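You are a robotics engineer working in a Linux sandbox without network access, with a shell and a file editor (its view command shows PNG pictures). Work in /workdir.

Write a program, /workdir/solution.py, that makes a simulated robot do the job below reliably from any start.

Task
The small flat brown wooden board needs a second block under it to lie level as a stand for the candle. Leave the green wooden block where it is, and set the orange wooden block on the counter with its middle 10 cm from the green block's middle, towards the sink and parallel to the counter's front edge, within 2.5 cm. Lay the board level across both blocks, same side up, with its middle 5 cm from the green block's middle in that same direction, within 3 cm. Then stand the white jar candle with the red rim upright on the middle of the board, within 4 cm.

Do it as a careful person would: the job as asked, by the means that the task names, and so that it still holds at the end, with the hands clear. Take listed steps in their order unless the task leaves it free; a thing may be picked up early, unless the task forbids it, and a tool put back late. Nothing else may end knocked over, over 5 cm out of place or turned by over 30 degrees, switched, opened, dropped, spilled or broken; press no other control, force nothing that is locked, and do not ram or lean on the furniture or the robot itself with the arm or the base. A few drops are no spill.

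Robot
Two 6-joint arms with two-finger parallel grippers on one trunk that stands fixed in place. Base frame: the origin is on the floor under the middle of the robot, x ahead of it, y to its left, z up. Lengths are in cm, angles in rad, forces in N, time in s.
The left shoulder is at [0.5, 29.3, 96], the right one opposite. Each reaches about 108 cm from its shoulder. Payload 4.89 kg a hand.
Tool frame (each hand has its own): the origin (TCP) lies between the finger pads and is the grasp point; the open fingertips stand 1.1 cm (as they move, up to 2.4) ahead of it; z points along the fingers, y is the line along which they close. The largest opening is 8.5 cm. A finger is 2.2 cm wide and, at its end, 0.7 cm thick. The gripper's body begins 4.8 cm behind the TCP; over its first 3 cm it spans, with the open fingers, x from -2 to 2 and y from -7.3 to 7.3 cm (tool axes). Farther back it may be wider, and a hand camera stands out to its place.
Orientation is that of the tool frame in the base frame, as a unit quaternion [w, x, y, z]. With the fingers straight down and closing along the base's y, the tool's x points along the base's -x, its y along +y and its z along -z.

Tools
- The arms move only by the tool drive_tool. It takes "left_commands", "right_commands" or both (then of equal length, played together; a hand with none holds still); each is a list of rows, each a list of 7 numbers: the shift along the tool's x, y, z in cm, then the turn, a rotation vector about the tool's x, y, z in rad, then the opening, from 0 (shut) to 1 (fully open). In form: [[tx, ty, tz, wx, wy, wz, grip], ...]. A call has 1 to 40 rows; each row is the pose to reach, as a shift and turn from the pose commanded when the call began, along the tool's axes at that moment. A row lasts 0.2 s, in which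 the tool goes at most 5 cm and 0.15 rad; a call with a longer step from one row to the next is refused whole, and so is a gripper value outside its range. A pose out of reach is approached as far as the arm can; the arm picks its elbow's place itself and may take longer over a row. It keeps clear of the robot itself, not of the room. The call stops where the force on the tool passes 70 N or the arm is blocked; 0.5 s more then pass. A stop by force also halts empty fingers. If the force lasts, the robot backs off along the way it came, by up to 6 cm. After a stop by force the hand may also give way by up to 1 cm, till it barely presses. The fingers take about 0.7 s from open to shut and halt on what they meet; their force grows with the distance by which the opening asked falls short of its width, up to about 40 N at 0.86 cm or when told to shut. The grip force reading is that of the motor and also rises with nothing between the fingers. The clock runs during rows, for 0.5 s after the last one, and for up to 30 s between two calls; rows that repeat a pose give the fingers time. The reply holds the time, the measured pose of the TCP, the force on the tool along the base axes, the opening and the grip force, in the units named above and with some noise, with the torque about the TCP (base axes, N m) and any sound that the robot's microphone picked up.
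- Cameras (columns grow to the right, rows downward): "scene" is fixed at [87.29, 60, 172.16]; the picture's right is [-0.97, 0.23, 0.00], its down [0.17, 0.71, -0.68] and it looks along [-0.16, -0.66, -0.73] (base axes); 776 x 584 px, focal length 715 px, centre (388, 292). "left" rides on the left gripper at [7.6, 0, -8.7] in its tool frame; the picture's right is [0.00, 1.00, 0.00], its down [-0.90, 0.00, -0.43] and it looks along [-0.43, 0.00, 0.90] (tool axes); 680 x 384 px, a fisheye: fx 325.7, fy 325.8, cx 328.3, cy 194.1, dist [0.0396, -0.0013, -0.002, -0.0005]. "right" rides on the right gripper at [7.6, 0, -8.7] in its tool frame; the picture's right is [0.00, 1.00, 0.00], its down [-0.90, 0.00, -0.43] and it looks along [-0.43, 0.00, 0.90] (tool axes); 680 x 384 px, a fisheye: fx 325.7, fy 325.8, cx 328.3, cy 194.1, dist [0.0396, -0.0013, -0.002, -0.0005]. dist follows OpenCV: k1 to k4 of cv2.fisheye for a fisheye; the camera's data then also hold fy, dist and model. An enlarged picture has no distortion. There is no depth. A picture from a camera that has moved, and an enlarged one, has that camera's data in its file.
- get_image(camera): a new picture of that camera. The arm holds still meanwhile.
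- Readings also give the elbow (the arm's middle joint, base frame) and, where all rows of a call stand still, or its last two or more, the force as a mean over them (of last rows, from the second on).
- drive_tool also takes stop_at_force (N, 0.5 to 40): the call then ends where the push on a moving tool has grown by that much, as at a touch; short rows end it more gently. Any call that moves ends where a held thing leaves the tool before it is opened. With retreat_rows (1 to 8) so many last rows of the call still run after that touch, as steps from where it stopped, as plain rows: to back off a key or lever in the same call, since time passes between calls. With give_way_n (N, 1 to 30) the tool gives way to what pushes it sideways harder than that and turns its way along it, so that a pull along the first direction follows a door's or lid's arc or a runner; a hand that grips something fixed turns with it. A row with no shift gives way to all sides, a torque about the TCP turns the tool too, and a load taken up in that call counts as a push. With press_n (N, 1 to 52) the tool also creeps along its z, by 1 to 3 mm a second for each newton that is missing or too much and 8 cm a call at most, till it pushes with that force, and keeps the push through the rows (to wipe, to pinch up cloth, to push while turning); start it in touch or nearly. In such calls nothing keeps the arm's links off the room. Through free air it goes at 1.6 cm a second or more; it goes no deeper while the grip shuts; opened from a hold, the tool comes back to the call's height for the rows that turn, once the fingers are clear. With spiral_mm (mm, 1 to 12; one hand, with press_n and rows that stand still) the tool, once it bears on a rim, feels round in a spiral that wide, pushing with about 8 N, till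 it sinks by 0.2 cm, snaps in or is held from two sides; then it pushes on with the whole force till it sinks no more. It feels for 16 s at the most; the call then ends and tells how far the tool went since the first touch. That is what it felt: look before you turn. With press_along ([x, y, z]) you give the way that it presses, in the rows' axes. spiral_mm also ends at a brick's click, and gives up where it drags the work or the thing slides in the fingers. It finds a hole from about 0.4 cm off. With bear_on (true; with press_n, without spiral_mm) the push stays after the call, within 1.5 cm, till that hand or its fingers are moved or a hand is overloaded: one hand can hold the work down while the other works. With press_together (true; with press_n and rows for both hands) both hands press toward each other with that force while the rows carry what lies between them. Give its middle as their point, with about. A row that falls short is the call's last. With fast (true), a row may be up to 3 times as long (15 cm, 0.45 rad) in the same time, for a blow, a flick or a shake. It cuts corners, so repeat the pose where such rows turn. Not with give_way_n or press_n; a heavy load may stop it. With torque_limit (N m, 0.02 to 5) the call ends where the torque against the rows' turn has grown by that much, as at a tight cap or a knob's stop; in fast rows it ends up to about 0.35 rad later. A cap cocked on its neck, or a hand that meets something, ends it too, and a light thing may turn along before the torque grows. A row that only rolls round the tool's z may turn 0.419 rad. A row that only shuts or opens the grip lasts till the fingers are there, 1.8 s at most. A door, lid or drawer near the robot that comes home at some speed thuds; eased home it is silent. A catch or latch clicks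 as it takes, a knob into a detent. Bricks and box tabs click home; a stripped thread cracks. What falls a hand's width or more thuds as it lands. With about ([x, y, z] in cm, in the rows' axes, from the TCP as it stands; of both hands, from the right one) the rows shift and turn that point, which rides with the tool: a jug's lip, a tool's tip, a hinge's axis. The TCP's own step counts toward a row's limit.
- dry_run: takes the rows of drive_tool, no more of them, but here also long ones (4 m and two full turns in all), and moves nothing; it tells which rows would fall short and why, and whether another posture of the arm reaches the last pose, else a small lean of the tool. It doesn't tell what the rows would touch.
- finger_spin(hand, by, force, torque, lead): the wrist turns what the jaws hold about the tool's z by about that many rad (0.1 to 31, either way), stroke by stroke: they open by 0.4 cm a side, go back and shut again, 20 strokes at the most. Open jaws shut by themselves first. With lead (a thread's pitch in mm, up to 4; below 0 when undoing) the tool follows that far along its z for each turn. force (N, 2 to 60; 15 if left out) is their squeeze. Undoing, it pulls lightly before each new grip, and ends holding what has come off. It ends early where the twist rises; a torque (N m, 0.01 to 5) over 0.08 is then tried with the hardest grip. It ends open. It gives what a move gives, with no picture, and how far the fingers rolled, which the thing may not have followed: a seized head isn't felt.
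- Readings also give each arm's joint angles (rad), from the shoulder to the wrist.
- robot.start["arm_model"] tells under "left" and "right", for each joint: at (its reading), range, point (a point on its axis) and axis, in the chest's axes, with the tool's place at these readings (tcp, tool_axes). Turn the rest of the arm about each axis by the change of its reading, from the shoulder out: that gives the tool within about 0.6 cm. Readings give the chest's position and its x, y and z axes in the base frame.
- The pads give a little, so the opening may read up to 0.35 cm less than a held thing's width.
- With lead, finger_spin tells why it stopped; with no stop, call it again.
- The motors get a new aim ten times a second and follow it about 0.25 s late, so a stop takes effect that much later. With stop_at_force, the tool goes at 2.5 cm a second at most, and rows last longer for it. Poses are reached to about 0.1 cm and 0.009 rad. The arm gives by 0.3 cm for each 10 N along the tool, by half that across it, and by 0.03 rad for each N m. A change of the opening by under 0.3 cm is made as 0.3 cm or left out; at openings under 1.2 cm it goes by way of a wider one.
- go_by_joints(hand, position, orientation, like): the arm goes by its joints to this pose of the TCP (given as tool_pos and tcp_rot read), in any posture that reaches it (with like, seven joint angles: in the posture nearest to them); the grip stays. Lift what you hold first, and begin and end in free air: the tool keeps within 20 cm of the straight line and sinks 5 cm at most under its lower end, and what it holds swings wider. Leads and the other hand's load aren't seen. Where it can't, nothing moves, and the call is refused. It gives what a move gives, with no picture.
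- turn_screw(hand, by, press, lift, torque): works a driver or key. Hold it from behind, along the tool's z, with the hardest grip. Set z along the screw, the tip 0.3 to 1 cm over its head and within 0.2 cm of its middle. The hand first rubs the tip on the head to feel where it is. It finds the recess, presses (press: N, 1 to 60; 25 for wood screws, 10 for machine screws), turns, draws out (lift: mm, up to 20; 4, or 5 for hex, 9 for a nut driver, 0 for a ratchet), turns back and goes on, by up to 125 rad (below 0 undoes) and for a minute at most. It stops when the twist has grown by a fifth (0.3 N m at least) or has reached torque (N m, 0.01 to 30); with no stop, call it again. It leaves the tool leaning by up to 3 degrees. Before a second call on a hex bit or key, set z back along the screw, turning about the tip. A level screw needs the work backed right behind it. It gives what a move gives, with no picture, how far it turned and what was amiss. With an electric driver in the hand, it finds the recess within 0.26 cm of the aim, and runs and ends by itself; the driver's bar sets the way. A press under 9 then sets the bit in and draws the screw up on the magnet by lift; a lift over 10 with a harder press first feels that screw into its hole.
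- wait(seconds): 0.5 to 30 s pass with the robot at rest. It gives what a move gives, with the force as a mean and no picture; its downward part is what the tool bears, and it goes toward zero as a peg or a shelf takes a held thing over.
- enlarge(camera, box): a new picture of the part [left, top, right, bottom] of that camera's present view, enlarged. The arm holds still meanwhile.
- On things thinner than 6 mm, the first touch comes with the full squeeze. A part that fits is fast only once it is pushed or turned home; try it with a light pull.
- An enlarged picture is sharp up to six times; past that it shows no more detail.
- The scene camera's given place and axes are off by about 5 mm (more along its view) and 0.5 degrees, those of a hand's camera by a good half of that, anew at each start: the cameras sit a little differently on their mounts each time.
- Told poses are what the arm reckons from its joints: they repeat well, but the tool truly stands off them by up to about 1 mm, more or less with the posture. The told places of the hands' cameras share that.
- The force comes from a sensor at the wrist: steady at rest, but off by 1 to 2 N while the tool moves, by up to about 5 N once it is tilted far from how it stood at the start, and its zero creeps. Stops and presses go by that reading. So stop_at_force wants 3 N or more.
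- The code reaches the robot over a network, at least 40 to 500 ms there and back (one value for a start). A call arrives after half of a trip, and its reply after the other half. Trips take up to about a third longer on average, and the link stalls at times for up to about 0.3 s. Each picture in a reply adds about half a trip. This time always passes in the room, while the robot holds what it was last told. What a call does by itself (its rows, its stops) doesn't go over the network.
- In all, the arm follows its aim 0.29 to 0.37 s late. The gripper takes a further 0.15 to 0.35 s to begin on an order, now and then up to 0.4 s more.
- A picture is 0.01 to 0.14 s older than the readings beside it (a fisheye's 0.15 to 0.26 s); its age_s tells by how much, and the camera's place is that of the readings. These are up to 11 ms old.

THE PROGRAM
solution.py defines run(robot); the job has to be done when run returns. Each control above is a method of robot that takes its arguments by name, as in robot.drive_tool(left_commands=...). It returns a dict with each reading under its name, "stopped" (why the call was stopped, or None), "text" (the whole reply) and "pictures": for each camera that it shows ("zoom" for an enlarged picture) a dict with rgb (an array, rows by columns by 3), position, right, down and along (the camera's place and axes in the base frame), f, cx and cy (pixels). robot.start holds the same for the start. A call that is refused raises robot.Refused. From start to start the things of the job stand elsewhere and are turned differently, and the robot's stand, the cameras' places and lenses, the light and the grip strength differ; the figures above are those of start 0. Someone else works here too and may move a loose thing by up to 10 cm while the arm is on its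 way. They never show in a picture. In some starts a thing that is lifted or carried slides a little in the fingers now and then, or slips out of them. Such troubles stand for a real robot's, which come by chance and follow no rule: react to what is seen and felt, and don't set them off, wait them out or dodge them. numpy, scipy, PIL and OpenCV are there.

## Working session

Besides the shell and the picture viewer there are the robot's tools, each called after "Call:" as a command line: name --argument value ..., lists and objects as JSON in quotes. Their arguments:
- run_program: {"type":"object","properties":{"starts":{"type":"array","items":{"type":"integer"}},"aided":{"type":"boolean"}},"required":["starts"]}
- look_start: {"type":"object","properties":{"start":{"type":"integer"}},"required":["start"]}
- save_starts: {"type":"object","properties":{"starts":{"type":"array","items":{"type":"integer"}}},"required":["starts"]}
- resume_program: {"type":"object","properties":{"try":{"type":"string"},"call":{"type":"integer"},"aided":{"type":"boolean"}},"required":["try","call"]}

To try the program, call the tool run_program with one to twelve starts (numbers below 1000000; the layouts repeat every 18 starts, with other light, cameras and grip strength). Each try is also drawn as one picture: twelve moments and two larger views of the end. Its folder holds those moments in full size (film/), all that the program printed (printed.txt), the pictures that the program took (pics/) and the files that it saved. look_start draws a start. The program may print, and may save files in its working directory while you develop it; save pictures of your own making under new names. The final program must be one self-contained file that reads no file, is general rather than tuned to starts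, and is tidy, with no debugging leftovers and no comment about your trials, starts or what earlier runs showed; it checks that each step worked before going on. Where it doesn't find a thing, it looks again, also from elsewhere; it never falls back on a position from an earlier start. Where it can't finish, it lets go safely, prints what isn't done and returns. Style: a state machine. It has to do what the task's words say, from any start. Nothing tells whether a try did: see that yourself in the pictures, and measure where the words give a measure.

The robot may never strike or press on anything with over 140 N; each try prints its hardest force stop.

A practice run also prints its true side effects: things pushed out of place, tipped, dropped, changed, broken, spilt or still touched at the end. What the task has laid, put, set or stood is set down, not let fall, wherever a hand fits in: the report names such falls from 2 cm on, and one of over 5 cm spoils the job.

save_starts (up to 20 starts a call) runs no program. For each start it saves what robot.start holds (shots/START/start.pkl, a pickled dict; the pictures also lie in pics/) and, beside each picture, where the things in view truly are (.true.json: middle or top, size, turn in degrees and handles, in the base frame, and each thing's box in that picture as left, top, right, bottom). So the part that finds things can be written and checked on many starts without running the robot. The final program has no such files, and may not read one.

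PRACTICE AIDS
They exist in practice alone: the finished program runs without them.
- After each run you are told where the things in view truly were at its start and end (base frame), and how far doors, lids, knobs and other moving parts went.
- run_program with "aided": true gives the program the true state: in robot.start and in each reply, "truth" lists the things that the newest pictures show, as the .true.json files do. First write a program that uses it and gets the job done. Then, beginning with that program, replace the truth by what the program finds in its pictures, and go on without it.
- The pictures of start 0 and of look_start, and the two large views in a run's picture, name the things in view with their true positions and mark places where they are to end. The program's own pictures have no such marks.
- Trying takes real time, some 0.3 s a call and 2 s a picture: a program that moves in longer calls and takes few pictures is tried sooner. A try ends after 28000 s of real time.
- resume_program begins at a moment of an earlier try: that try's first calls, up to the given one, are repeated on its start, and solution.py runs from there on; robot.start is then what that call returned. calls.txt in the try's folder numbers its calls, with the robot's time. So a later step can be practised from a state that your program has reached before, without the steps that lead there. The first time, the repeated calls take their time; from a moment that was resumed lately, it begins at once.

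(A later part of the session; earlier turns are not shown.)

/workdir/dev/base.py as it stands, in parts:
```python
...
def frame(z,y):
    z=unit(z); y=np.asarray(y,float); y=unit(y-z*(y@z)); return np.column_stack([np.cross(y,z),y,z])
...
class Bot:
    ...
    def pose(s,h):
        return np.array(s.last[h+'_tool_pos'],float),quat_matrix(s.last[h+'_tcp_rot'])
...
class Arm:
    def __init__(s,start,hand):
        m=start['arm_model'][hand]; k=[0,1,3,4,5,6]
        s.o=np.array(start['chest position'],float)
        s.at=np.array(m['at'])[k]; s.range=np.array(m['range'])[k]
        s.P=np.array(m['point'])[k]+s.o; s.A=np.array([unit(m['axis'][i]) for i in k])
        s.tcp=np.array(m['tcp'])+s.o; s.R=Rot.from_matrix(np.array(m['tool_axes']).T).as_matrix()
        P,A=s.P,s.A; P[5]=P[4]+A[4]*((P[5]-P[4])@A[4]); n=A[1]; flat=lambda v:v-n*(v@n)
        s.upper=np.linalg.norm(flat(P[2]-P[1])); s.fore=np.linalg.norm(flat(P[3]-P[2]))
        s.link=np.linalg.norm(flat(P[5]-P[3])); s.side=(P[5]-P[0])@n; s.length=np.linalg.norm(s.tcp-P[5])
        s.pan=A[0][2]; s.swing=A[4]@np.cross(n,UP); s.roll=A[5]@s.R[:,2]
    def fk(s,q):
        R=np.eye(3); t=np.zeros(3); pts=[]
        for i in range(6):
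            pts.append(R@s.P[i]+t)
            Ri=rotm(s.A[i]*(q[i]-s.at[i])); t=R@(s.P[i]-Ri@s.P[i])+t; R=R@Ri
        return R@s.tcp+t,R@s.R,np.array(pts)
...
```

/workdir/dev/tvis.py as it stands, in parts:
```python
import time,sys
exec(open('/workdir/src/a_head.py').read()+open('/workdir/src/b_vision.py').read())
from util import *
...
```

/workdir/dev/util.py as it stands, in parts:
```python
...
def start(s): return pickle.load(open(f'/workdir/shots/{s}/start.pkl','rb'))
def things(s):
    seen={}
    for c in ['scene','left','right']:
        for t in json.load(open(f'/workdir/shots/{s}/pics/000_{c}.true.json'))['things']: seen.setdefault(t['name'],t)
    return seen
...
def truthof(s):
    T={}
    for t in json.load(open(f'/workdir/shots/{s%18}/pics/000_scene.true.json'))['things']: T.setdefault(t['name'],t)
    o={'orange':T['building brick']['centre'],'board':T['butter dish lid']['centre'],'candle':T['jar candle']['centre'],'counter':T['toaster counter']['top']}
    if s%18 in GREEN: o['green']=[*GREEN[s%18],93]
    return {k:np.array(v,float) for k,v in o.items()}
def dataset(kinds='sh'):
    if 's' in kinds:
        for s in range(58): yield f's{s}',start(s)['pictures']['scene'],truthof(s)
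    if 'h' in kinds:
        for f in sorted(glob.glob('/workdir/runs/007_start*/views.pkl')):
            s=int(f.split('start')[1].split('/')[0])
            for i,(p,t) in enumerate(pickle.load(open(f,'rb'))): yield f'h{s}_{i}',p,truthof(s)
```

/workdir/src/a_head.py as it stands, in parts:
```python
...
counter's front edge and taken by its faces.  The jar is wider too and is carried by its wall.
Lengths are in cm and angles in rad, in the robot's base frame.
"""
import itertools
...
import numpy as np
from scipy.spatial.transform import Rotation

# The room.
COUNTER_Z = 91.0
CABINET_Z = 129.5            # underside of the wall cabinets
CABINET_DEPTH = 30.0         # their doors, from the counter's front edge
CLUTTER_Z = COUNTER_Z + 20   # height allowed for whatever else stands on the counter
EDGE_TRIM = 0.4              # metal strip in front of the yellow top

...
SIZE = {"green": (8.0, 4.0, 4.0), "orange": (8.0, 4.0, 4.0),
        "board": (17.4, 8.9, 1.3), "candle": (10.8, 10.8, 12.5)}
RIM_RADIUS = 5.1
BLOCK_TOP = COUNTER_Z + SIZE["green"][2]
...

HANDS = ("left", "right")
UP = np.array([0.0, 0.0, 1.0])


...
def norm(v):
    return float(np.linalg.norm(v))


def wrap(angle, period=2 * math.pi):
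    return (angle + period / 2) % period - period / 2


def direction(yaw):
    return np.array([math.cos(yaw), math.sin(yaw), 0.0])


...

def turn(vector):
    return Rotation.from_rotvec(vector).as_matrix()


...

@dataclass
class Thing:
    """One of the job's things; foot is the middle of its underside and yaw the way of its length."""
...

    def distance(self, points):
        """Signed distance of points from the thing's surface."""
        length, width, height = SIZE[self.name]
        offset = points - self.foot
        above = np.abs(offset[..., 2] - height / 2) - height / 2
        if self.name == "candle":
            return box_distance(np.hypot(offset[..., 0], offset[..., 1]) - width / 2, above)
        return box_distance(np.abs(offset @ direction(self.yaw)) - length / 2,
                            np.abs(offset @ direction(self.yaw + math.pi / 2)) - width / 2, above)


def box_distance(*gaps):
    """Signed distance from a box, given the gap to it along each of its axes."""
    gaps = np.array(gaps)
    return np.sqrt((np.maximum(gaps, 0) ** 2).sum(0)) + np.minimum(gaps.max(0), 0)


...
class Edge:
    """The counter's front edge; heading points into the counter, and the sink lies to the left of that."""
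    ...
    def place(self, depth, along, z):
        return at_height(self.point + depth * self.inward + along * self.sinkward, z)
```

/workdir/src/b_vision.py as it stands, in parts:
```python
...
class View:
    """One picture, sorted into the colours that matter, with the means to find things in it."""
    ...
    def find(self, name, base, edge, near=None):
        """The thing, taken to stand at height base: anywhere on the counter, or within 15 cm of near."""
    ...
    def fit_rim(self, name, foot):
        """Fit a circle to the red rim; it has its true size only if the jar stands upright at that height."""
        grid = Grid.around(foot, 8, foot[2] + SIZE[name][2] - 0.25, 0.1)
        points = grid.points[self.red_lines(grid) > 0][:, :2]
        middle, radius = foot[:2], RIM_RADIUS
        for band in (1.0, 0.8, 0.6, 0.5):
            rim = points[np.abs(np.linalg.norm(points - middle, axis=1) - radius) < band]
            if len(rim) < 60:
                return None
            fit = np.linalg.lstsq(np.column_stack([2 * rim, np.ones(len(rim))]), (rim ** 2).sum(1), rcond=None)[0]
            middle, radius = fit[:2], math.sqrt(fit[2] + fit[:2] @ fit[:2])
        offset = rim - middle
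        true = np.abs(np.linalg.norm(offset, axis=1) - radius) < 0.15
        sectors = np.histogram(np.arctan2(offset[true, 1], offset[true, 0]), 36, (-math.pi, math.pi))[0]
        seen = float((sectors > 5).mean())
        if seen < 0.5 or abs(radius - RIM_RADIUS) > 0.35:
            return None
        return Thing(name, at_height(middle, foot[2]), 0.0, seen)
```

```bash
cd /workdir && sed -i 's/^RIM_RADIUS = 5.1/RIM_RADIUS = 5.3/; s/^EDGE_TRIM = 0.4 /EDGE_TRIM = 0.1 /' src/a_head.py && sed -i 's/foot\[2\] + SIZE\[name\]\[2\] - 0.25, 0.1/foot[2] + SIZE[name][2] - 0.1, 0.1/' src/b_vision.py && cd dev && python tvis.py | tail -40; python - <<'E'
exec(open('/workdir/src/a_head.py').read()+open('/workdir/src/b_vision.py').read())
from util import *
np.set_printoptions(precision=1,suppress=True)
for s in range(18):
    T=truthof(s); c=T['counter']
    if 'green' not in T:
        e=Edge(np.array([c[0]-21.5,0,91]),0); G=[]
        for k in (s,s+18,s+36):
            g=View(start(k)['pictures']['scene']).find('green',91,e)
            if g: G.append(g.foot)
        T['green']=np.mean(G,0); print('est',T['green'])
    print(s,c[:2],*[f"{n} {(T[n]-c)[:2]}" for n in ('green','orange','candle','board')])
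m=start(0)['arm_model']
for h in m: print(h,m[h]['range'])
E
```

```text
BAD s11 candle [ 0.7 -3.7] 0 1.0
BAD s20 orange [-0.6 -0. ] 6 0.99
BAD s29 candle [-0.8 -3.3] 0 0.92
BAD s42 board [-1. -3.] 0 0.9
BAD s56 board [0.7 3.6] 0 0.83
BAD h15_2 orange [0.2 1.2] 8 0.31
BAD h5_2 green [0.6 0. ] 12 0.32
time/pic 0.5243637831705921
('h0', 'board') 12 mean [ 0.   -0.26  0.28  0.98] sd [0.39 0.23 0.53 0.02] max [0.9  0.7  1.33] min 0.93
('h0', 'candle') 5 mean [0.03 0.04 0.   0.81] sd [0.54 0.27 0.   0.17] max [1.08 0.47 0.  ] min 0.58
('h0', 'candle-miss') h0_0 h1_0 h12_0 h16_0 h17_0 h4_0 h5_0
('h0', 'edge') 12 mean [ 0.16 -0.09] sd [0.27 0.23] max [0.5] min -0.65
('h0', 'green') 12 mean [-0.12 -0.11 -0.67  1.  ] sd [0.4  0.35 0.65 0.  ] max [0.85 0.75 2.11] min 1.0
('h0', 'orange') 12 mean [-0.03  0.12 -0.91  0.99] sd [0.32 0.45 1.19 0.04] max [0.53 1.08 2.71] min 0.85
('h1', 'board') 12 mean [-0.13  0.08  0.36  0.93] sd [0.37 0.42 0.9  0.05] max [0.69 0.75 1.8 ] min 0.82
('h1', 'candle') 12 mean [ 0.1  -0.17  0.    0.99] sd [0.44 0.23 0.   0.02] max [1.06 0.59 0.  ] min 0.92
('h1', 'edge') 12 mean [-0.12 -0.09] sd [0.25 0.26] max [0.45] min -0.43
('h1', 'green') 12 mean [-0.29 -0.07  0.43  0.99] sd [0.37 0.21 0.54 0.02] max [1.   0.33 1.  ] min 0.92
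('h1', 'orange') 12 mean [-0.24 -0.16  0.77  0.98] sd [0.31 0.25 0.79 0.02] max [0.73 0.55 2.33] min 0.94
('h2', 'board') 12 mean [-0.09 -0.17  0.16  0.99] sd [0.3  0.22 0.39 0.01] max [0.68 0.68 0.67] min 0.96
('h2', 'candle-miss') h0_2 h1_2 h12_2 h15_2 h16_2 h17_2 h2_2 h3_2 h4_2 h5_2 h6_2 h9_2
('h2', 'edge') 3 mean [0.33 0.05] sd [0.09 0.14] max [0.44] min -0.12
('h2', 'edge-miss') h0_2 h12_2 h15_2 h16_2 h3_2 h4_2 h5_2 h6_2 h9_2
('h2', 'green') 8 mean [-0.14  0.14 -0.29  0.99] sd [0.41 0.51 1.17 0.04] max [0.79 0.84 1.83] min 0.89
('h2', 'green-miss') h12_2 h4_2 h9_2
('h2', 'orange') 4 mean [ 0.05  0.01 -1.27  0.76] sd [0.11 0.48 1.23 0.24] max [0.22 0.81 2.75] min 0.52
('h2', 'orange-miss') h0_2 h12_2 h17_2 h2_2 h4_2 h6_2 h9_2
('h3', 'board') 12 mean [-0.06  0.16  0.11  0.82] sd [0.41 0.51 0.82 0.19] max [0.82 1.1  1.5 ] min 0.39
('h3', 'candle') 12 mean [ 0.06 -0.14  0.    1.  ] sd [0.34 0.23 0.   0.  ] max [0.67 0.54 0.  ] min 1.0
('h3', 'edge') 8 mean [-0.1  -0.12] sd [0.25 0.32] max [0.49] min -0.5
('h3', 'edge-miss') h0_3 h2_3 h3_3 h6_3
('h3', 'green') 12 mean [-0.24 -0.11  0.26  0.99] sd [0.35 0.2  0.87 0.02] max [1.04 0.43 1.68] min 0.94
('h3', 'orange') 11 mean [-0.13 -0.08  1.19  0.99] sd [0.35 0.25 1.35 0.02] max [0.63 0.47 2.71] min 0.95
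('h3', 'orange-miss') h0_3
('s', 'board') 55 mean [-0.02 -0.16  0.14  0.96] sd [0.71 0.81 0.69 0.07] max [1.79 2.48 2.74] min 0.61
('s', 'board-miss') s14
('s', 'candle') 56 mean [ 0.09 -0.44  0.    0.97] sd [0.74 1.18 0.   0.07] max [1.85 2.84 0.  ] min 0.5
('s', 'edge') 58 mean [ 0.01 -0.04] sd [0.7  0.32] max [1.81] min -0.8
('s', 'green') 43 mean [-0.01 -0.08 -0.1   1.  ] sd [0.63 0.99 1.2  0.  ] max [1.3  2.55 3.  ] min 0.98
('s', 'orange') 56 mean [ 0.09 -0.25  0.49  0.99] sd [0.73 0.99 1.96 0.02] max [1.9  2.42 4.4 ] min 0.92
0 [ 91. -20.] green [-2.3  6.7] orange [-16.5  -5.5] candle [ -1.3 -24.7] board [-0.1 33.9]
1 [ 86. -20.] green [-7.6 11.9] orange [-18.   14.8] candle [ -7.2 -16.3] board [-9.9 44.2]
2 [ 86. -20.] green [14.   9.7] orange [ -6.7 -17.1] candle [ 3.7 -3.3] board [-11.6  45.3]
3 [ 86. -15.] green [-9.7 15. ] orange [-5.6  3.6] candle [ -1.1 -16.8] board [ 9.1 34.2]
4 [ 86. -20.] green [ 2.6 -3. ] orange [-19.5  17.9] candle [-11.3 -19.1] board [ 8.1 42.5]
5 [ 86. -15.] green [-2.8  3. ] orange [-13.3  27.5] candle [-11.  -23.1] board [-5.2 45. ]
6 [ 86. -10.] green [ 2.1 18.3] orange [-12.6   0.3] candle [ 5.1 -2.7] board [11.8 41.2]
7 [ 81. -15.] green [-10.2  12. ] orange [-10.   -9.1] candle [-11.3 -26.6] board [ 2.4 35.1]
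est [79.9 -5.5 91. ]
8 [ 86. -20.] green [-6.1 14.5] orange [ 6.9 12.4] candle [-11.2   0.5] board [-4.7 38.9]
9 [ 86. -10.] green [-2.3  3.4] orange [-15.4  17. ] candle [ -8.7 -14.1] board [ 9.7 40.7]
est [87.4 -9.9 91. ]
10 [ 81. -20.] green [ 6.4 10.1] orange [-15.2 -14.1] candle [ 1.2 -2.3] board [-2.  45.5]
est [ 78.3 -18.2  91. ]
11 [ 81. -15.] green [-2.7 -3.2] orange [ 9.8 10.3] candle [-13.6 -26.6] board [-5.6 39.8]
12 [ 81. -15.] green [-6.6  0.1] orange [-16.1   1.1] candle [-15.8 -17.6] board [ 0.9 45.3]
est [90.1 -9.5 91. ]
13 [ 86. -15.] green [4.1 5.5] orange [-19.  21.] candle [-12.2  -7. ] board [ 6.2 26.4]
est [90.6  1.8 91. ]
14 [ 86. -20.] green [ 4.6 21.8] orange [-11.6  19.2] candle [-16.   -9.1] board [-0.6 45.7]
15 [ 86. -10.] green [-0.7  9. ] orange [-14.2   8.5] candle [-11.6  -5.3] board [-3.8 40.4]
16 [ 81. -15.] green [-7.3 18.4] orange [ 3.7 10.2] candle [ -8.9 -15.6] board [-0.3 39.4]
17 [ 81. -20.] green [ 9.  11.5] orange [-10.9   2.2] candle [-14.6 -20. ] board [-9.5 44.1]
left [[-2.96706, 2.96706], [-1.65806, 1.95477], [0.0, 0.0], [0.03491, 2.86234], [-1.15192, 4.76475], [-2.96706, 2.96706], [-3.05433, 3.05433]]
right [[-2.96706, 2.96706], [-1.65806, 1.95477], [0.0, 0.0], [0.03491, 2.86234], [-1.15192, 4.76475], [-2.96706, 2.96706], [-3.05433, 3.05433]]
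```

```bash
cd /workdir/dev && python - <<'E'
from util import *
from base import *
np.set_printoptions(precision=2,suppress=True)
s=start(0)
for h in ('left','right'):
    m=s['arm_model'][h]; A=Arm(s,h)
    print(h,m['at']); print(np.array(m['point'])); print(np.array(m['axis'])); print(m['tcp'], A.side,A.pan,A.swing,A.roll,A.link,A.length)
print([k for k in s])
for k in range(0,18,3): print(start(k)['chest position'],start(k)['chest axes'],start(k)['left_tool_pos'],start(k)['right_tool_pos'],start(k)['left_tcp_rot'])
E
ls ../runs; ls ../runs/004_start7/film | head -20; cat e3.py | head -70
```

```text
left [0.40911, 0.02356, 0.0, 1.41075, 1.43536, 1.5701, 0.40893]
[[ 6.   42.    0.  ]
 [ 0.51 29.34  0.  ]
 [ 0.51 29.34  0.  ]
 [ 6.64 40.96 42.49]
 [42.27 25.51 47.82]
 [37.22 13.86 47.82]
 [46.4   9.87 37.83]]
[[ 0.    0.   -1.  ]
 [ 0.4   0.92  0.  ]
 [ 0.    0.    0.  ]
 [ 0.4   0.92  0.  ]
 [-0.4  -0.92  0.  ]
 [ 0.92 -0.4   0.  ]
 [-0.    0.    1.  ]]
[46.41, 9.86, 23.63] -13.398791732236754 -1.0 0.9999995000259188 -0.9999999999999925 10.000616537334162 24.20001461268239
right [0.06161, -0.09809, 0.0, 1.5235, 1.42576, 1.5708, 0.06144]
[[  6.   -42.     0.  ]
 [  5.15 -28.23   0.  ]
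 [  5.15 -28.23   0.  ]
 [  1.8  -41.56  42.3 ]
 [ 40.52 -39.17  47.98]
 [ 39.73 -26.5   47.98]
 [ 49.72 -25.88  37.98]]
[[ 0.    0.    1.  ]
 [-0.06  1.    0.  ]
 [ 0.    0.    0.  ]
 [-0.06  1.    0.  ]
 [ 0.06 -1.    0.  ]
 [-1.   -0.06 -0.  ]
 [ 0.    0.   -1.  ]]
[49.72, -25.88, 23.78] 13.396249711820277 1.0 -0.9999999199988784 1.0 9.995924871759742 24.20400285303675
['stopped', 'text', 'time_s', 'left_tool_pos', 'left_tcp_rot', 'left_contact_force', 'left_moment', 'left_gripper_width', 'left_gripper_force', 'left_joint angles', 'left_elbow', 'right_tool_pos', 'right_tcp_rot', 'right_contact_force', 'right_moment', 'right_gripper_width', 'right_gripper_force', 'right_joint angles', 'right_elbow', 'chest position', 'chest axes', 'pictures', 'arm_model']
[0.0, -0.02, 96.0] [[1.0, -0.0002, 0.0], [0.0002, 1.0, 0.0], [0.0, 0.0, 1.0]] [46.42, 9.85, 119.63] [49.72, -25.89, 119.79] [0.0, 0.0, 1.0, -0.001]
[-0.0, 0.01, 96.01] [[1.0, -0.0002, 0.0], [0.0002, 1.0, 0.0], [0.0, 0.0, 1.0]] [52.75, 18.98, 115.52] [56.28, -20.16, 114.53] [0.0, 0.0, 1.0, 0.0]
[-0.01, -0.02, 96.0] [[1.0, -0.0002, 0.0], [0.0002, 1.0, 0.0], [0.0, 0.0, 1.0]] [48.81, 27.54, 124.44] [45.1, -14.79, 124.09] [0.0, 0.0, 1.0, 0.0]
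[0.01, -0.0, 95.98] [[1.0, 0.0, 0.0], [0.0, 1.0, 0.0], [0.0, 0.0, 1.0]] [43.78, 18.17, 124.84] [45.96, -11.77, 119.55] [0.0, 0.0, 1.0, 0.0]
[0.01, -0.01, 96.0] [[1.0, -0.0002, 0.0], [0.0002, 1.0, 0.0], [0.0, 0.0, 1.0]] [43.37, 19.1, 125.24] [51.39, -22.57, 122.49] [0.0, 0.0, 1.0, 0.0]
[-0.02, -0.01, 96.0] [[1.0, -0.0002, 0.0], [0.0002, 1.0, 0.0], [0.0, 0.0, 1.0]] [55.28, 37.97, 118.38] [38.18, -7.05, 121.23] [0.0, 0.0, 1.0, 0.0]
002_start7
003_start7
004_start7
007_start0
007_start1
007_start12
007_start15
007_start16
007_start17
007_start2
007_start3
007_start4
007_start5
007_start6
007_start9
00_0s.png
01_11s.png
02_32s.png
03_43s.png
04_49s.png
05_69s.png
06_81s.png
07_100s.png
08_108s.png
09_117s.png
10_132s.png
11_134s.png
def tr(b,name,cam='scene'):
    r=b.r.get_image(camera=cam); t=truth(r,name); print('   TRUE',t); return t
def run(robot):
    b=Bot(robot)
    G=np.array([70.8,-3.0,93.]); O=np.array([71,-24.1,93.])
    H=lambda a:down_frame(0,math.pi/2-math.radians(a),math.pi/2)
    # edge probe
    b.move('left',[([48,30,100],H(0)),([54,30,89.8],H(0))],grip=0)
    b.move('left',[([59,30,89.8],H(0))],step=0.3,stop_at_force=6)
    b.move('left',[([52,30,89.8],H(0)),([52,30,102],H(0)),([72,9,102],H(0))],grip=0.15)
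    for a,g in [(0,0.15),(10,0.15),(10,0.55),(15,0.55)]:
        b.move('left',[([72,9,99],H(a))],grip=g)
        b.move('left',[([72,9,93],H(a))],step=0.3,stop_at_force=6,tag='PROBE %s %s'%(a,g))
    zoom(b,'scene',np.array([65,9,95]),300)
    b.move('left',[([72,9,102],H(0)),([50,19.5,102],H(0))],grip=0.5)
    # right hand probes
    for a in [0.7,0.9]:
        R=down_frame(0,a)
        b.move('right',[([80,-15,113],R),([80,-15,97],R)],grip=0.5)
        b.move('right',[([80,-15,91],R)],step=0.3,stop_at_force=6,tag='PROBE cam %s'%a)
    zoom(b,'scene',np.array([75,-15,95]),300)
    R=down_frame(math.pi/2,0)
    b.move('right',[([80,-15,110],down_frame(0,0.5)),(O+[0,0,17],R)],grip=0.8)
    robot.get_image(camera='right')
    b.move('right',[(O+[0,0,0.5],R)],step=2)
    b.setgrip('right',0)
    b.move('right',[(O+[0,0,2],R),(O+[7,10,2],R),(G+[7,10,2],R),(G+[0,10,2],R)],step=2)
    robot.get_image(camera='right')
    b.move('right',[(G+[0,10,-0.2],R)],step=0.3,stop_at_force=5)
    b.setgrip('right',0.7)
    b.move('right',[(G+[0,10,20],R),([55,-25,118],down_frame(0,0))])
    tr(b,'building brick')
    b.move('left',[([50,19.5,91.65],H(0))])
    robot.get_image(camera='left')
    b.move('left',[([56.3,19.5,91.65],H(0))],step=1,stop_at_force=8)
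    b.setgrip('left',0)
    robot.get_image(camera='left')
    b.move('left',[([56.3,19.5,99],H(0))],step=1)
    tr(b,'butter dish lid')
    robot.get_image(camera='left')
    b.move('left',[([62.3,19.5,99],H(10)),([62.3,2,99],H(10))],step=2)
    tr(b,'butter dish lid')
    b.move('left',[([62.3,2,96],H(10))],step=0.25,stop_at_force=3)
    zoom(b,'scene',np.array([65,2,95]),250)
    tr(b,'butter dish lid')
    p,R=b.pose('left')
    for g in (0.25,0.35,0.45,0.55,0.62):
        b.setgrip('left',g)
    zoom(b,'scene',np.array([65,2,95]),250)
    b.move('left',[(p+[-6,0,0],R)],step=1)
    tr(b,'butter dish lid')
```

```bash
cd /workdir && python - <<'E'
import re
s=open('src/a_head.py').read()
s=s.replace('''Lengths are in cm and angles in rad, in the robot's base frame.
''','''Lengths are in cm and angles in rad, in the robot's base frame.  A pose is the six numbers x, y, z,
heading, lean and roll; see tool_axes.
''')
s=s.replace('''from scipy.spatial.transform import Rotation
''','''from scipy.sparse import coo_matrix
from scipy.sparse.csgraph import dijkstra
from scipy.spatial.transform import Rotation
''')
s=s.replace('''CLUTTER_Z = COUNTER_Z + 20   # height allowed for whatever else stands on the counter
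''','')
s=s.replace('''HANDS = ("left", "right")
UP = np.array([0.0, 0.0, 1.0])
''','''# The hand.
FULL_WIDTH = 8.5
CAMERA = np.array([7.6, 0.0, -8.7])
LEVEL = math.pi / 2          # lean and roll of a hand that closes up and down

UP = np.array([0.0, 0.0, 1.0])


class Setback(Exception):
    """A step did not work out."""
''')
a=s.index('def turn(vector)'); b=s.index('@dataclass\nclass Thing')
s=s[:a]+'''def turn(angle):
    return Rotation.from_rotvec(angle * UP).as_matrix()


def make_pose(position, heading, lean, roll=0.0):
    return np.array([*position, heading, lean, roll], float)


def shifted(pose, shift):
    return pose + np.concatenate([shift, np.zeros(3)])


def tool_axes(poses):
    """Fingers point down, then lean towards the heading.  Without roll they close level and across it."""
    return Rotation.from_euler("ZYZ", poses[..., 3:] * [1, -1, 1] + [0, math.pi, 0]).as_matrix()


def subdivide(poses, step, turn_step=0.12):
    """The poses, with more between them so that no step is longer than given."""
    fine = [poses[0]]
    for start, end in zip(poses, poses[1:]):
        count = max(norm((end - start)[:3]) / step, np.abs(end - start)[3:].sum() / turn_step, 1)
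        fine.extend(np.linspace(start, end, math.ceil(count) + 1)[1:])
    return np.array(fine)


'''+s[b:]
s=s.replace('''    def distance(self, points):
        """Signed distance of points from the thing's surface."""''','''    def skin(self):
        """Points spread over the thing's sides."""
        if self.name == "candle":
            outline = [self.foot + SIZE["candle"][0] / 2 * direction(a) for a in np.radians(range(0, 360, 24))]
        else:
            corners = self.corners()
            outline = np.linspace(corners, np.roll(corners, 1, 0), 5, endpoint=False).reshape(-1, 3)
        return np.vstack([outline, outline + SIZE[self.name][2] * UP])

    def distance(self, points):
        """Signed distance of points from the thing's surface."""''')
open('src/a_head.py','w').write(s)
E
cat > src/c_arm.py <<'E'


# ---------------------------------------------------------------- the arms

class Hand:
    """One arm with its gripper: where it can go, how much room it takes, and the calls that move it."""

    def __init__(self, robot, name):
        self.robot, self.name = robot, name
        self.side = 1 if name == "left" else -1
        self.home = make_pose((40, 42 * self.side, 120), 0.0, 0.0)
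        self.opening = FULL_WIDTH
        self.note(robot.start)
        heading = math.atan2(-self.axes[0, 1], self.axes[1, 1])
        self.pose = make_pose(self.position, heading, math.asin(self.axes[:, 2] @ direction(heading)))

        model, turning = robot.start["arm_model"][name], [0, 1, 3, 4, 5, 6]
        points, axes, self.limits = (np.array(model[key])[turning] for key in ("point", "axis", "range"))
        wrist = points[4] + axes[4] * ((points[5] - points[4]) @ axes[4])
        self.shoulder = points[0] + robot.start["chest position"]
        self.offset = (wrist - points[0]) @ axes[1]
        self.upper_arm, self.forearm, self.link = (
            norm(np.cross(end - start, axes[1])) for start, end in zip(points[1:4], [points[2], points[3], wrist]))
        self.length = norm(model["tcp"] - wrist)

    def note(self, reply):
        self.position = np.array(reply[f"{self.name}_tool_pos"], float)
        self.axes = Rotation.from_quat(np.roll(reply[f"{self.name}_tcp_rot"], -1)).as_matrix()
        self.width = reply[f"{self.name}_gripper_width"]

    def posture(self, poses):
        """Joint angles, spare reach, and points along the arm.

        A rolled hand is held with the wrist flipped, which keeps the forearm above the counter.
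        """
        axes, flipped = tool_axes(poses), poses[:, 5] != 0
        wrist = poses[:, :3] - self.length * axes[..., 2]
        x, y, _ = (wrist - self.shoulder).T
        pan = np.arctan2(y, x) - np.arcsin(np.clip(self.offset / np.hypot(x, y), -1, 1))
        ahead = np.stack([np.cos(pan), np.sin(pan), 0 * pan], -1)
        across = np.cross(UP, ahead)
        link = np.cross(axes[..., 2], across) * np.where(flipped, -1, 1)[:, None]
        link /= np.maximum(np.linalg.norm(link, axis=1, keepdims=True), 1e-9)
        knuckle = wrist - self.link * link

        def angle(vector, cosine_axis, sine_axis):
            return np.arctan2((vector * sine_axis).sum(-1), (vector * cosine_axis).sum(-1))

        span = np.linalg.norm(np.cross(knuckle - self.shoulder, across), axis=1)
        upper, fore = self.upper_arm, self.forearm
        bend = np.arccos(np.clip((span ** 2 - upper ** 2 - fore ** 2) / (2 * upper * fore), -1, 1))
        lift = angle(knuckle - self.shoulder, UP, ahead) - np.arctan2(fore * np.sin(bend), upper + fore * np.cos(bend))
        pitch = lift + bend + angle(link, ahead, UP)
        swing = math.pi / 2 + self.side * angle(axes[..., 2], np.cross(across, link), across)
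        twist = pan - poses[:, 3] + poses[:, 5] - math.pi * flipped
        twist += wrap(angle(link, -axes[..., 0], axes[..., 1]) - twist)
        middle = self.limits[3].mean()
        joints = np.stack([-self.side * pan, lift, bend, middle + wrap(pitch - middle), wrap(swing),
                           -self.side * twist], -1)
        to_limit = np.minimum(joints - self.limits[:, 0], self.limits[:, 1] - joints).min(1)
        spare = np.minimum(20 * (to_limit - 0.12), 3 * (upper + fore - 0.5 - span))

        elbow = self.shoulder + upper * (np.sin(lift)[:, None] * ahead + np.cos(lift)[:, None] * UP)
        forearm = np.linspace(elbow, knuckle - self.offset * across, 5)[2:]
        return joints, spare, np.stack([*forearm, knuckle - 2 * link, wrist - 2 * axes[..., 2]], 1)

    def bulk(self, poses, width, load=()):
        """Spheres that cover the hand, its load and the arm: centres and radii, and the spare reach."""
        tip = 2.4 - 1.3 * (width / FULL_WIDTH) ** 2
        finger = [(width / 2 + 0.4, tip - 1.1, 1.1), (width / 2 + 0.7, -1.3, 1.2), (width / 3 + 2.2, -3.8, 1.5),
                  (width / 9 + 4.2, -6.9, 2.0), (1.5, -6.9, 2.1)]
        spheres = np.array([*((0, sign * y, z, radius) for y, z, radius in finger for sign in (-1, 1)),
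                            (*CAMERA, 2.2), (5, 0, -11, 2.2), (-4, 0, -8.5, 2.5), (0, 0, -12, 4.3), (0, 0, -19, 4.3),
                            *((*point, 0) for point in load)])
        _, spare, arm = self.posture(poses)
        centres = poses[:, None, :3] + spheres[:, :3] @ tool_axes(poses).transpose(0, 2, 1)
        return np.hstack([centres, arm]), np.append(spheres[:, 3], [5.0] * arm.shape[1]), spare

    def drive(self, *poses, step=3.0, **options):
        """Go through the poses, by step a row.  Tells whether the hand got there without being stopped."""
        way = subdivide([self.pose, *poses], step)
        way = np.vstack([way, way[-1:]])
        for first in range(0, len(way) - 1, 40):
            part = way[first:first + 41]
            turns = Rotation.from_matrix(self.axes.T @ tool_axes(part)).as_rotvec()
            rows = np.column_stack([(part[:, :3] - self.position) @ self.axes, turns,
                                    np.full(len(part), self.opening / FULL_WIDTH)])
            reply = self.robot.drive_tool(**{f"{self.name}_commands": rows[1:].tolist()}, **options)
            self.note(reply)
            turned = Rotation.from_matrix(self.axes.T @ tool_axes(part)).magnitude()
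            self.pose = make_pose(self.position, *part[turned.argmin(), 3:])
            if reply["stopped"]:
                return False
        return True

    def move(self, *poses, step=3.0):
        if not self.drive(*poses, step=step) or norm(self.position - poses[-1][:3]) > 1.5:
            raise Setback(f"the {self.name} hand was held up on its way")

    def feel(self, pose, force, step=0.5):
        """Go slowly towards the pose until the hand meets something; tells whether it did."""
        return not self.drive(pose, step=step, stop_at_force=force)

    def grip(self, *openings):
        """Set the fingers to one opening after the other."""
        rows = [[0, 0, 0, 0, 0, 0, opening / FULL_WIDTH] for opening in (*openings, openings[-1])]
        self.opening = openings[-1]
        self.note(self.robot.drive_tool(**{f"{self.name}_commands": rows}))

    def flip_to(self, pose):
        """Change the wrist's posture, in free air."""
        joints = self.posture(pose[None])[0][0]
        self.note(self.robot.go_by_joints(
            hand=self.name, position=pose[:3].tolist(), like=np.insert(joints, 2, 0).tolist(),
            orientation=np.roll(Rotation.from_matrix(tool_axes(pose)).as_quat(), 1).tolist()))
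        if Rotation.from_matrix(self.axes.T @ tool_axes(pose)).magnitude() > 0.1:
            raise Setback(f"the {self.name} wrist did not turn over")
        self.pose = make_pose(self.position, *pose[3:])


@dataclass
class Grasp:
    """A thing, and the pose in which a hand takes hold of it."""
    hand: Hand
    pose: np.ndarray
    thing: Thing

    def bring(self, foot, yaw):
        """The hand's pose that puts the thing at that place."""
        swing = wrap(yaw - self.thing.yaw, math.pi)
        position = foot + turn(swing) @ (self.pose[:3] - self.thing.foot)
        return make_pose(position, self.pose[3] + swing, *self.pose[4:])

    def load(self):
        """The thing's outline in the tool frame."""
        return (self.thing.skin() - self.pose[:3]) @ tool_axes(self.pose)


class Room:
    """What is known of the counter and the things on it, and ways for a hand between them."""

    def __init__(self):
        self.edge = None
        self.things = {}

    def clearance(self, hand, poses, width, grasp=None, touching=()):
        """For each pose, the room to spare beyond the safety margins; negative where it won't do."""
        centres, radii, spare = hand.bulk(np.asarray(poses), width, grasp.load() if grasp else ())
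        depth, z = self.edge.depth(centres), centres[..., 2]
        gaps = np.minimum(10 * (box_distance(-depth, z - COUNTER_Z) - radii + 0.01),
                          box_distance(CABINET_DEPTH - depth, CABINET_Z - z) - radii - 2.5)
        for name, thing in self.things.items():
            if name not in touching and not (grasp and name == grasp.thing.name):
                gaps = np.minimum(gaps, thing.distance(centres) - radii - 0.8)
        return np.minimum(gaps.min(1), spare)

    def route(self, hand, goal, grasp=None):
        """The cheapest way to the goal: short, well clear of things and, with a load, low."""
        start, width = hand.pose, max(hand.width, hand.opening)
        least = min(0.0, *self.clearance(hand, [start, goal], width, grasp)) - 0.05
        lowest = min(start[2], goal[2])

        def toll(poses):
            room = self.clearance(hand, poses, width, grasp)
            height = poses[:, 2] - lowest if grasp else 0
            return np.where(room < least, np.inf, 1 + np.maximum(2.5 - room, 0) + 0.6 * height)

        def length(step):
            return np.linalg.norm(step * [1, 1, 1, 10, 10, 10], axis=-1) + 1e-6

        def expense(poses):
            poses = subdivide(poses, 1.0)
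            tolls = toll(poses)
            return length(np.diff(poses, axis=0)) @ (tolls[1:] + tolls[:-1]) / 2

        if expense([start, goal]) < 1.3 * length(goal - start):
            return [goal]
        low, high = np.minimum(start, goal), np.maximum(start, goal)
        spans = (np.arange(min(low[0], 42), high[0] + 4, 3), np.arange(low[1] - 18, high[1] + 19, 3),
                 np.arange(lowest, 122, 4))
        ticks = [np.unique([*span, start[i], goal[i]]) for i, span in enumerate(spans)]
        shares = np.linspace(0, 1, 1 + math.ceil(np.abs(goal - start)[3:].sum() / 0.6))
        lattice = np.stack(np.meshgrid(*ticks, shares, indexing="ij"), -1)
        index = np.arange(lattice[..., 0].size).reshape(lattice.shape[:-1])
        lattice = lattice.reshape(-1, 4)
        nodes = np.hstack([lattice[:, :3], start[3:] + lattice[:, 3:] * (goal - start)[3:]])
        tolls = toll(nodes)
        tails, heads = (np.concatenate([np.delete(index, end, axis).ravel() for axis in range(4)]) for end in (-1, 0))
        costs = length(nodes[heads] - nodes[tails]) * (tolls[heads] + tolls[tails])
        usable = np.isfinite(costs)
        graph = coo_matrix((costs[usable], (tails[usable], heads[usable])), (len(nodes),) * 2)
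        node, target = length(nodes - start).argmin(), length(nodes - goal).argmin()
        following = dijkstra(graph, directed=False, indices=target, return_predecessors=True)[1]
        steps = [start]
        while node != target:
            node = following[node]
            if node < 0:
                raise Setback(f"the {hand.name} hand has no free way")
            steps.append(nodes[node])

        # Straighten the lattice's staircase wherever that comes cheaper.
        way, here = [], 0
        pieces = [min(expense(pair), 10 * length(pair[1] - pair[0])) for pair in zip(steps, steps[1:])]
        while here < len(steps) - 1:
            here = next(far for far in range(len(steps) - 1, here, -1)
                        if far == here + 1 or expense([steps[here], steps[far]]) <= 1.01 * sum(pieces[here:far]))
            way.append(steps[here])
        return way or [goal]
E
cat > dev/tarm.py <<'E'
src=''.join(open(f'/workdir/src/{n}.py').read() for n in ('a_head','b_vision','c_arm'))
import base
from util import *
exec(src)
class R: start=start(0)
rng=np.random.default_rng(0)
for h in ('left','right'):
    H=Hand(R,h); A=base.Arm(R.start,h); print(H.pose,H.posture(H.pose[None])[0],H.offset,H.upper_arm,H.forearm,H.link,H.length)
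    worst=0;n=0
    for i in range(300):
        fl=i%3==0
        p=make_pose(rng.uniform([45,-30,92],[90,30,120]),rng.uniform(-.5,.5) if fl else rng.uniform(-2,2),rng.uniform(1.3,1.57) if fl else rng.uniform(-.6,.7),LEVEL*fl)
        q,sp,pts=H.posture(p[None])
        if sp[0]<0: continue
        t,Rm,P=A.fk(q[0]); n+=1
        worst=max(worst,norm(t-p[:3]),np.abs(Rm-tool_axes(p)).max(),norm(P[4]-pts[0,3])-2,norm(P[3]-pts[0,2])-0.8)
    print(n,worst)
E
cd dev && python tarm.py
```

```text
[ 46.42   9.85 119.63  -0.     0.     0.  ] [[0.40912112 0.02421139 1.40994855 1.43415994 1.57079633 0.40912112]] -13.399133999999998 42.502894245839656 39.20059696250716 10.001392893413705 24.200014640823102
212 0.008732298871254852
[ 49.72 -25.89 119.79  -0.     0.     0.  ] [[ 0.06186444 -0.09787783  1.52294688  1.42506905  1.57079633  0.06186444]] 13.396155 42.50410390543835 39.207029297634286 9.99571432834925 24.20400282061642
221 0.012526184362370697
```

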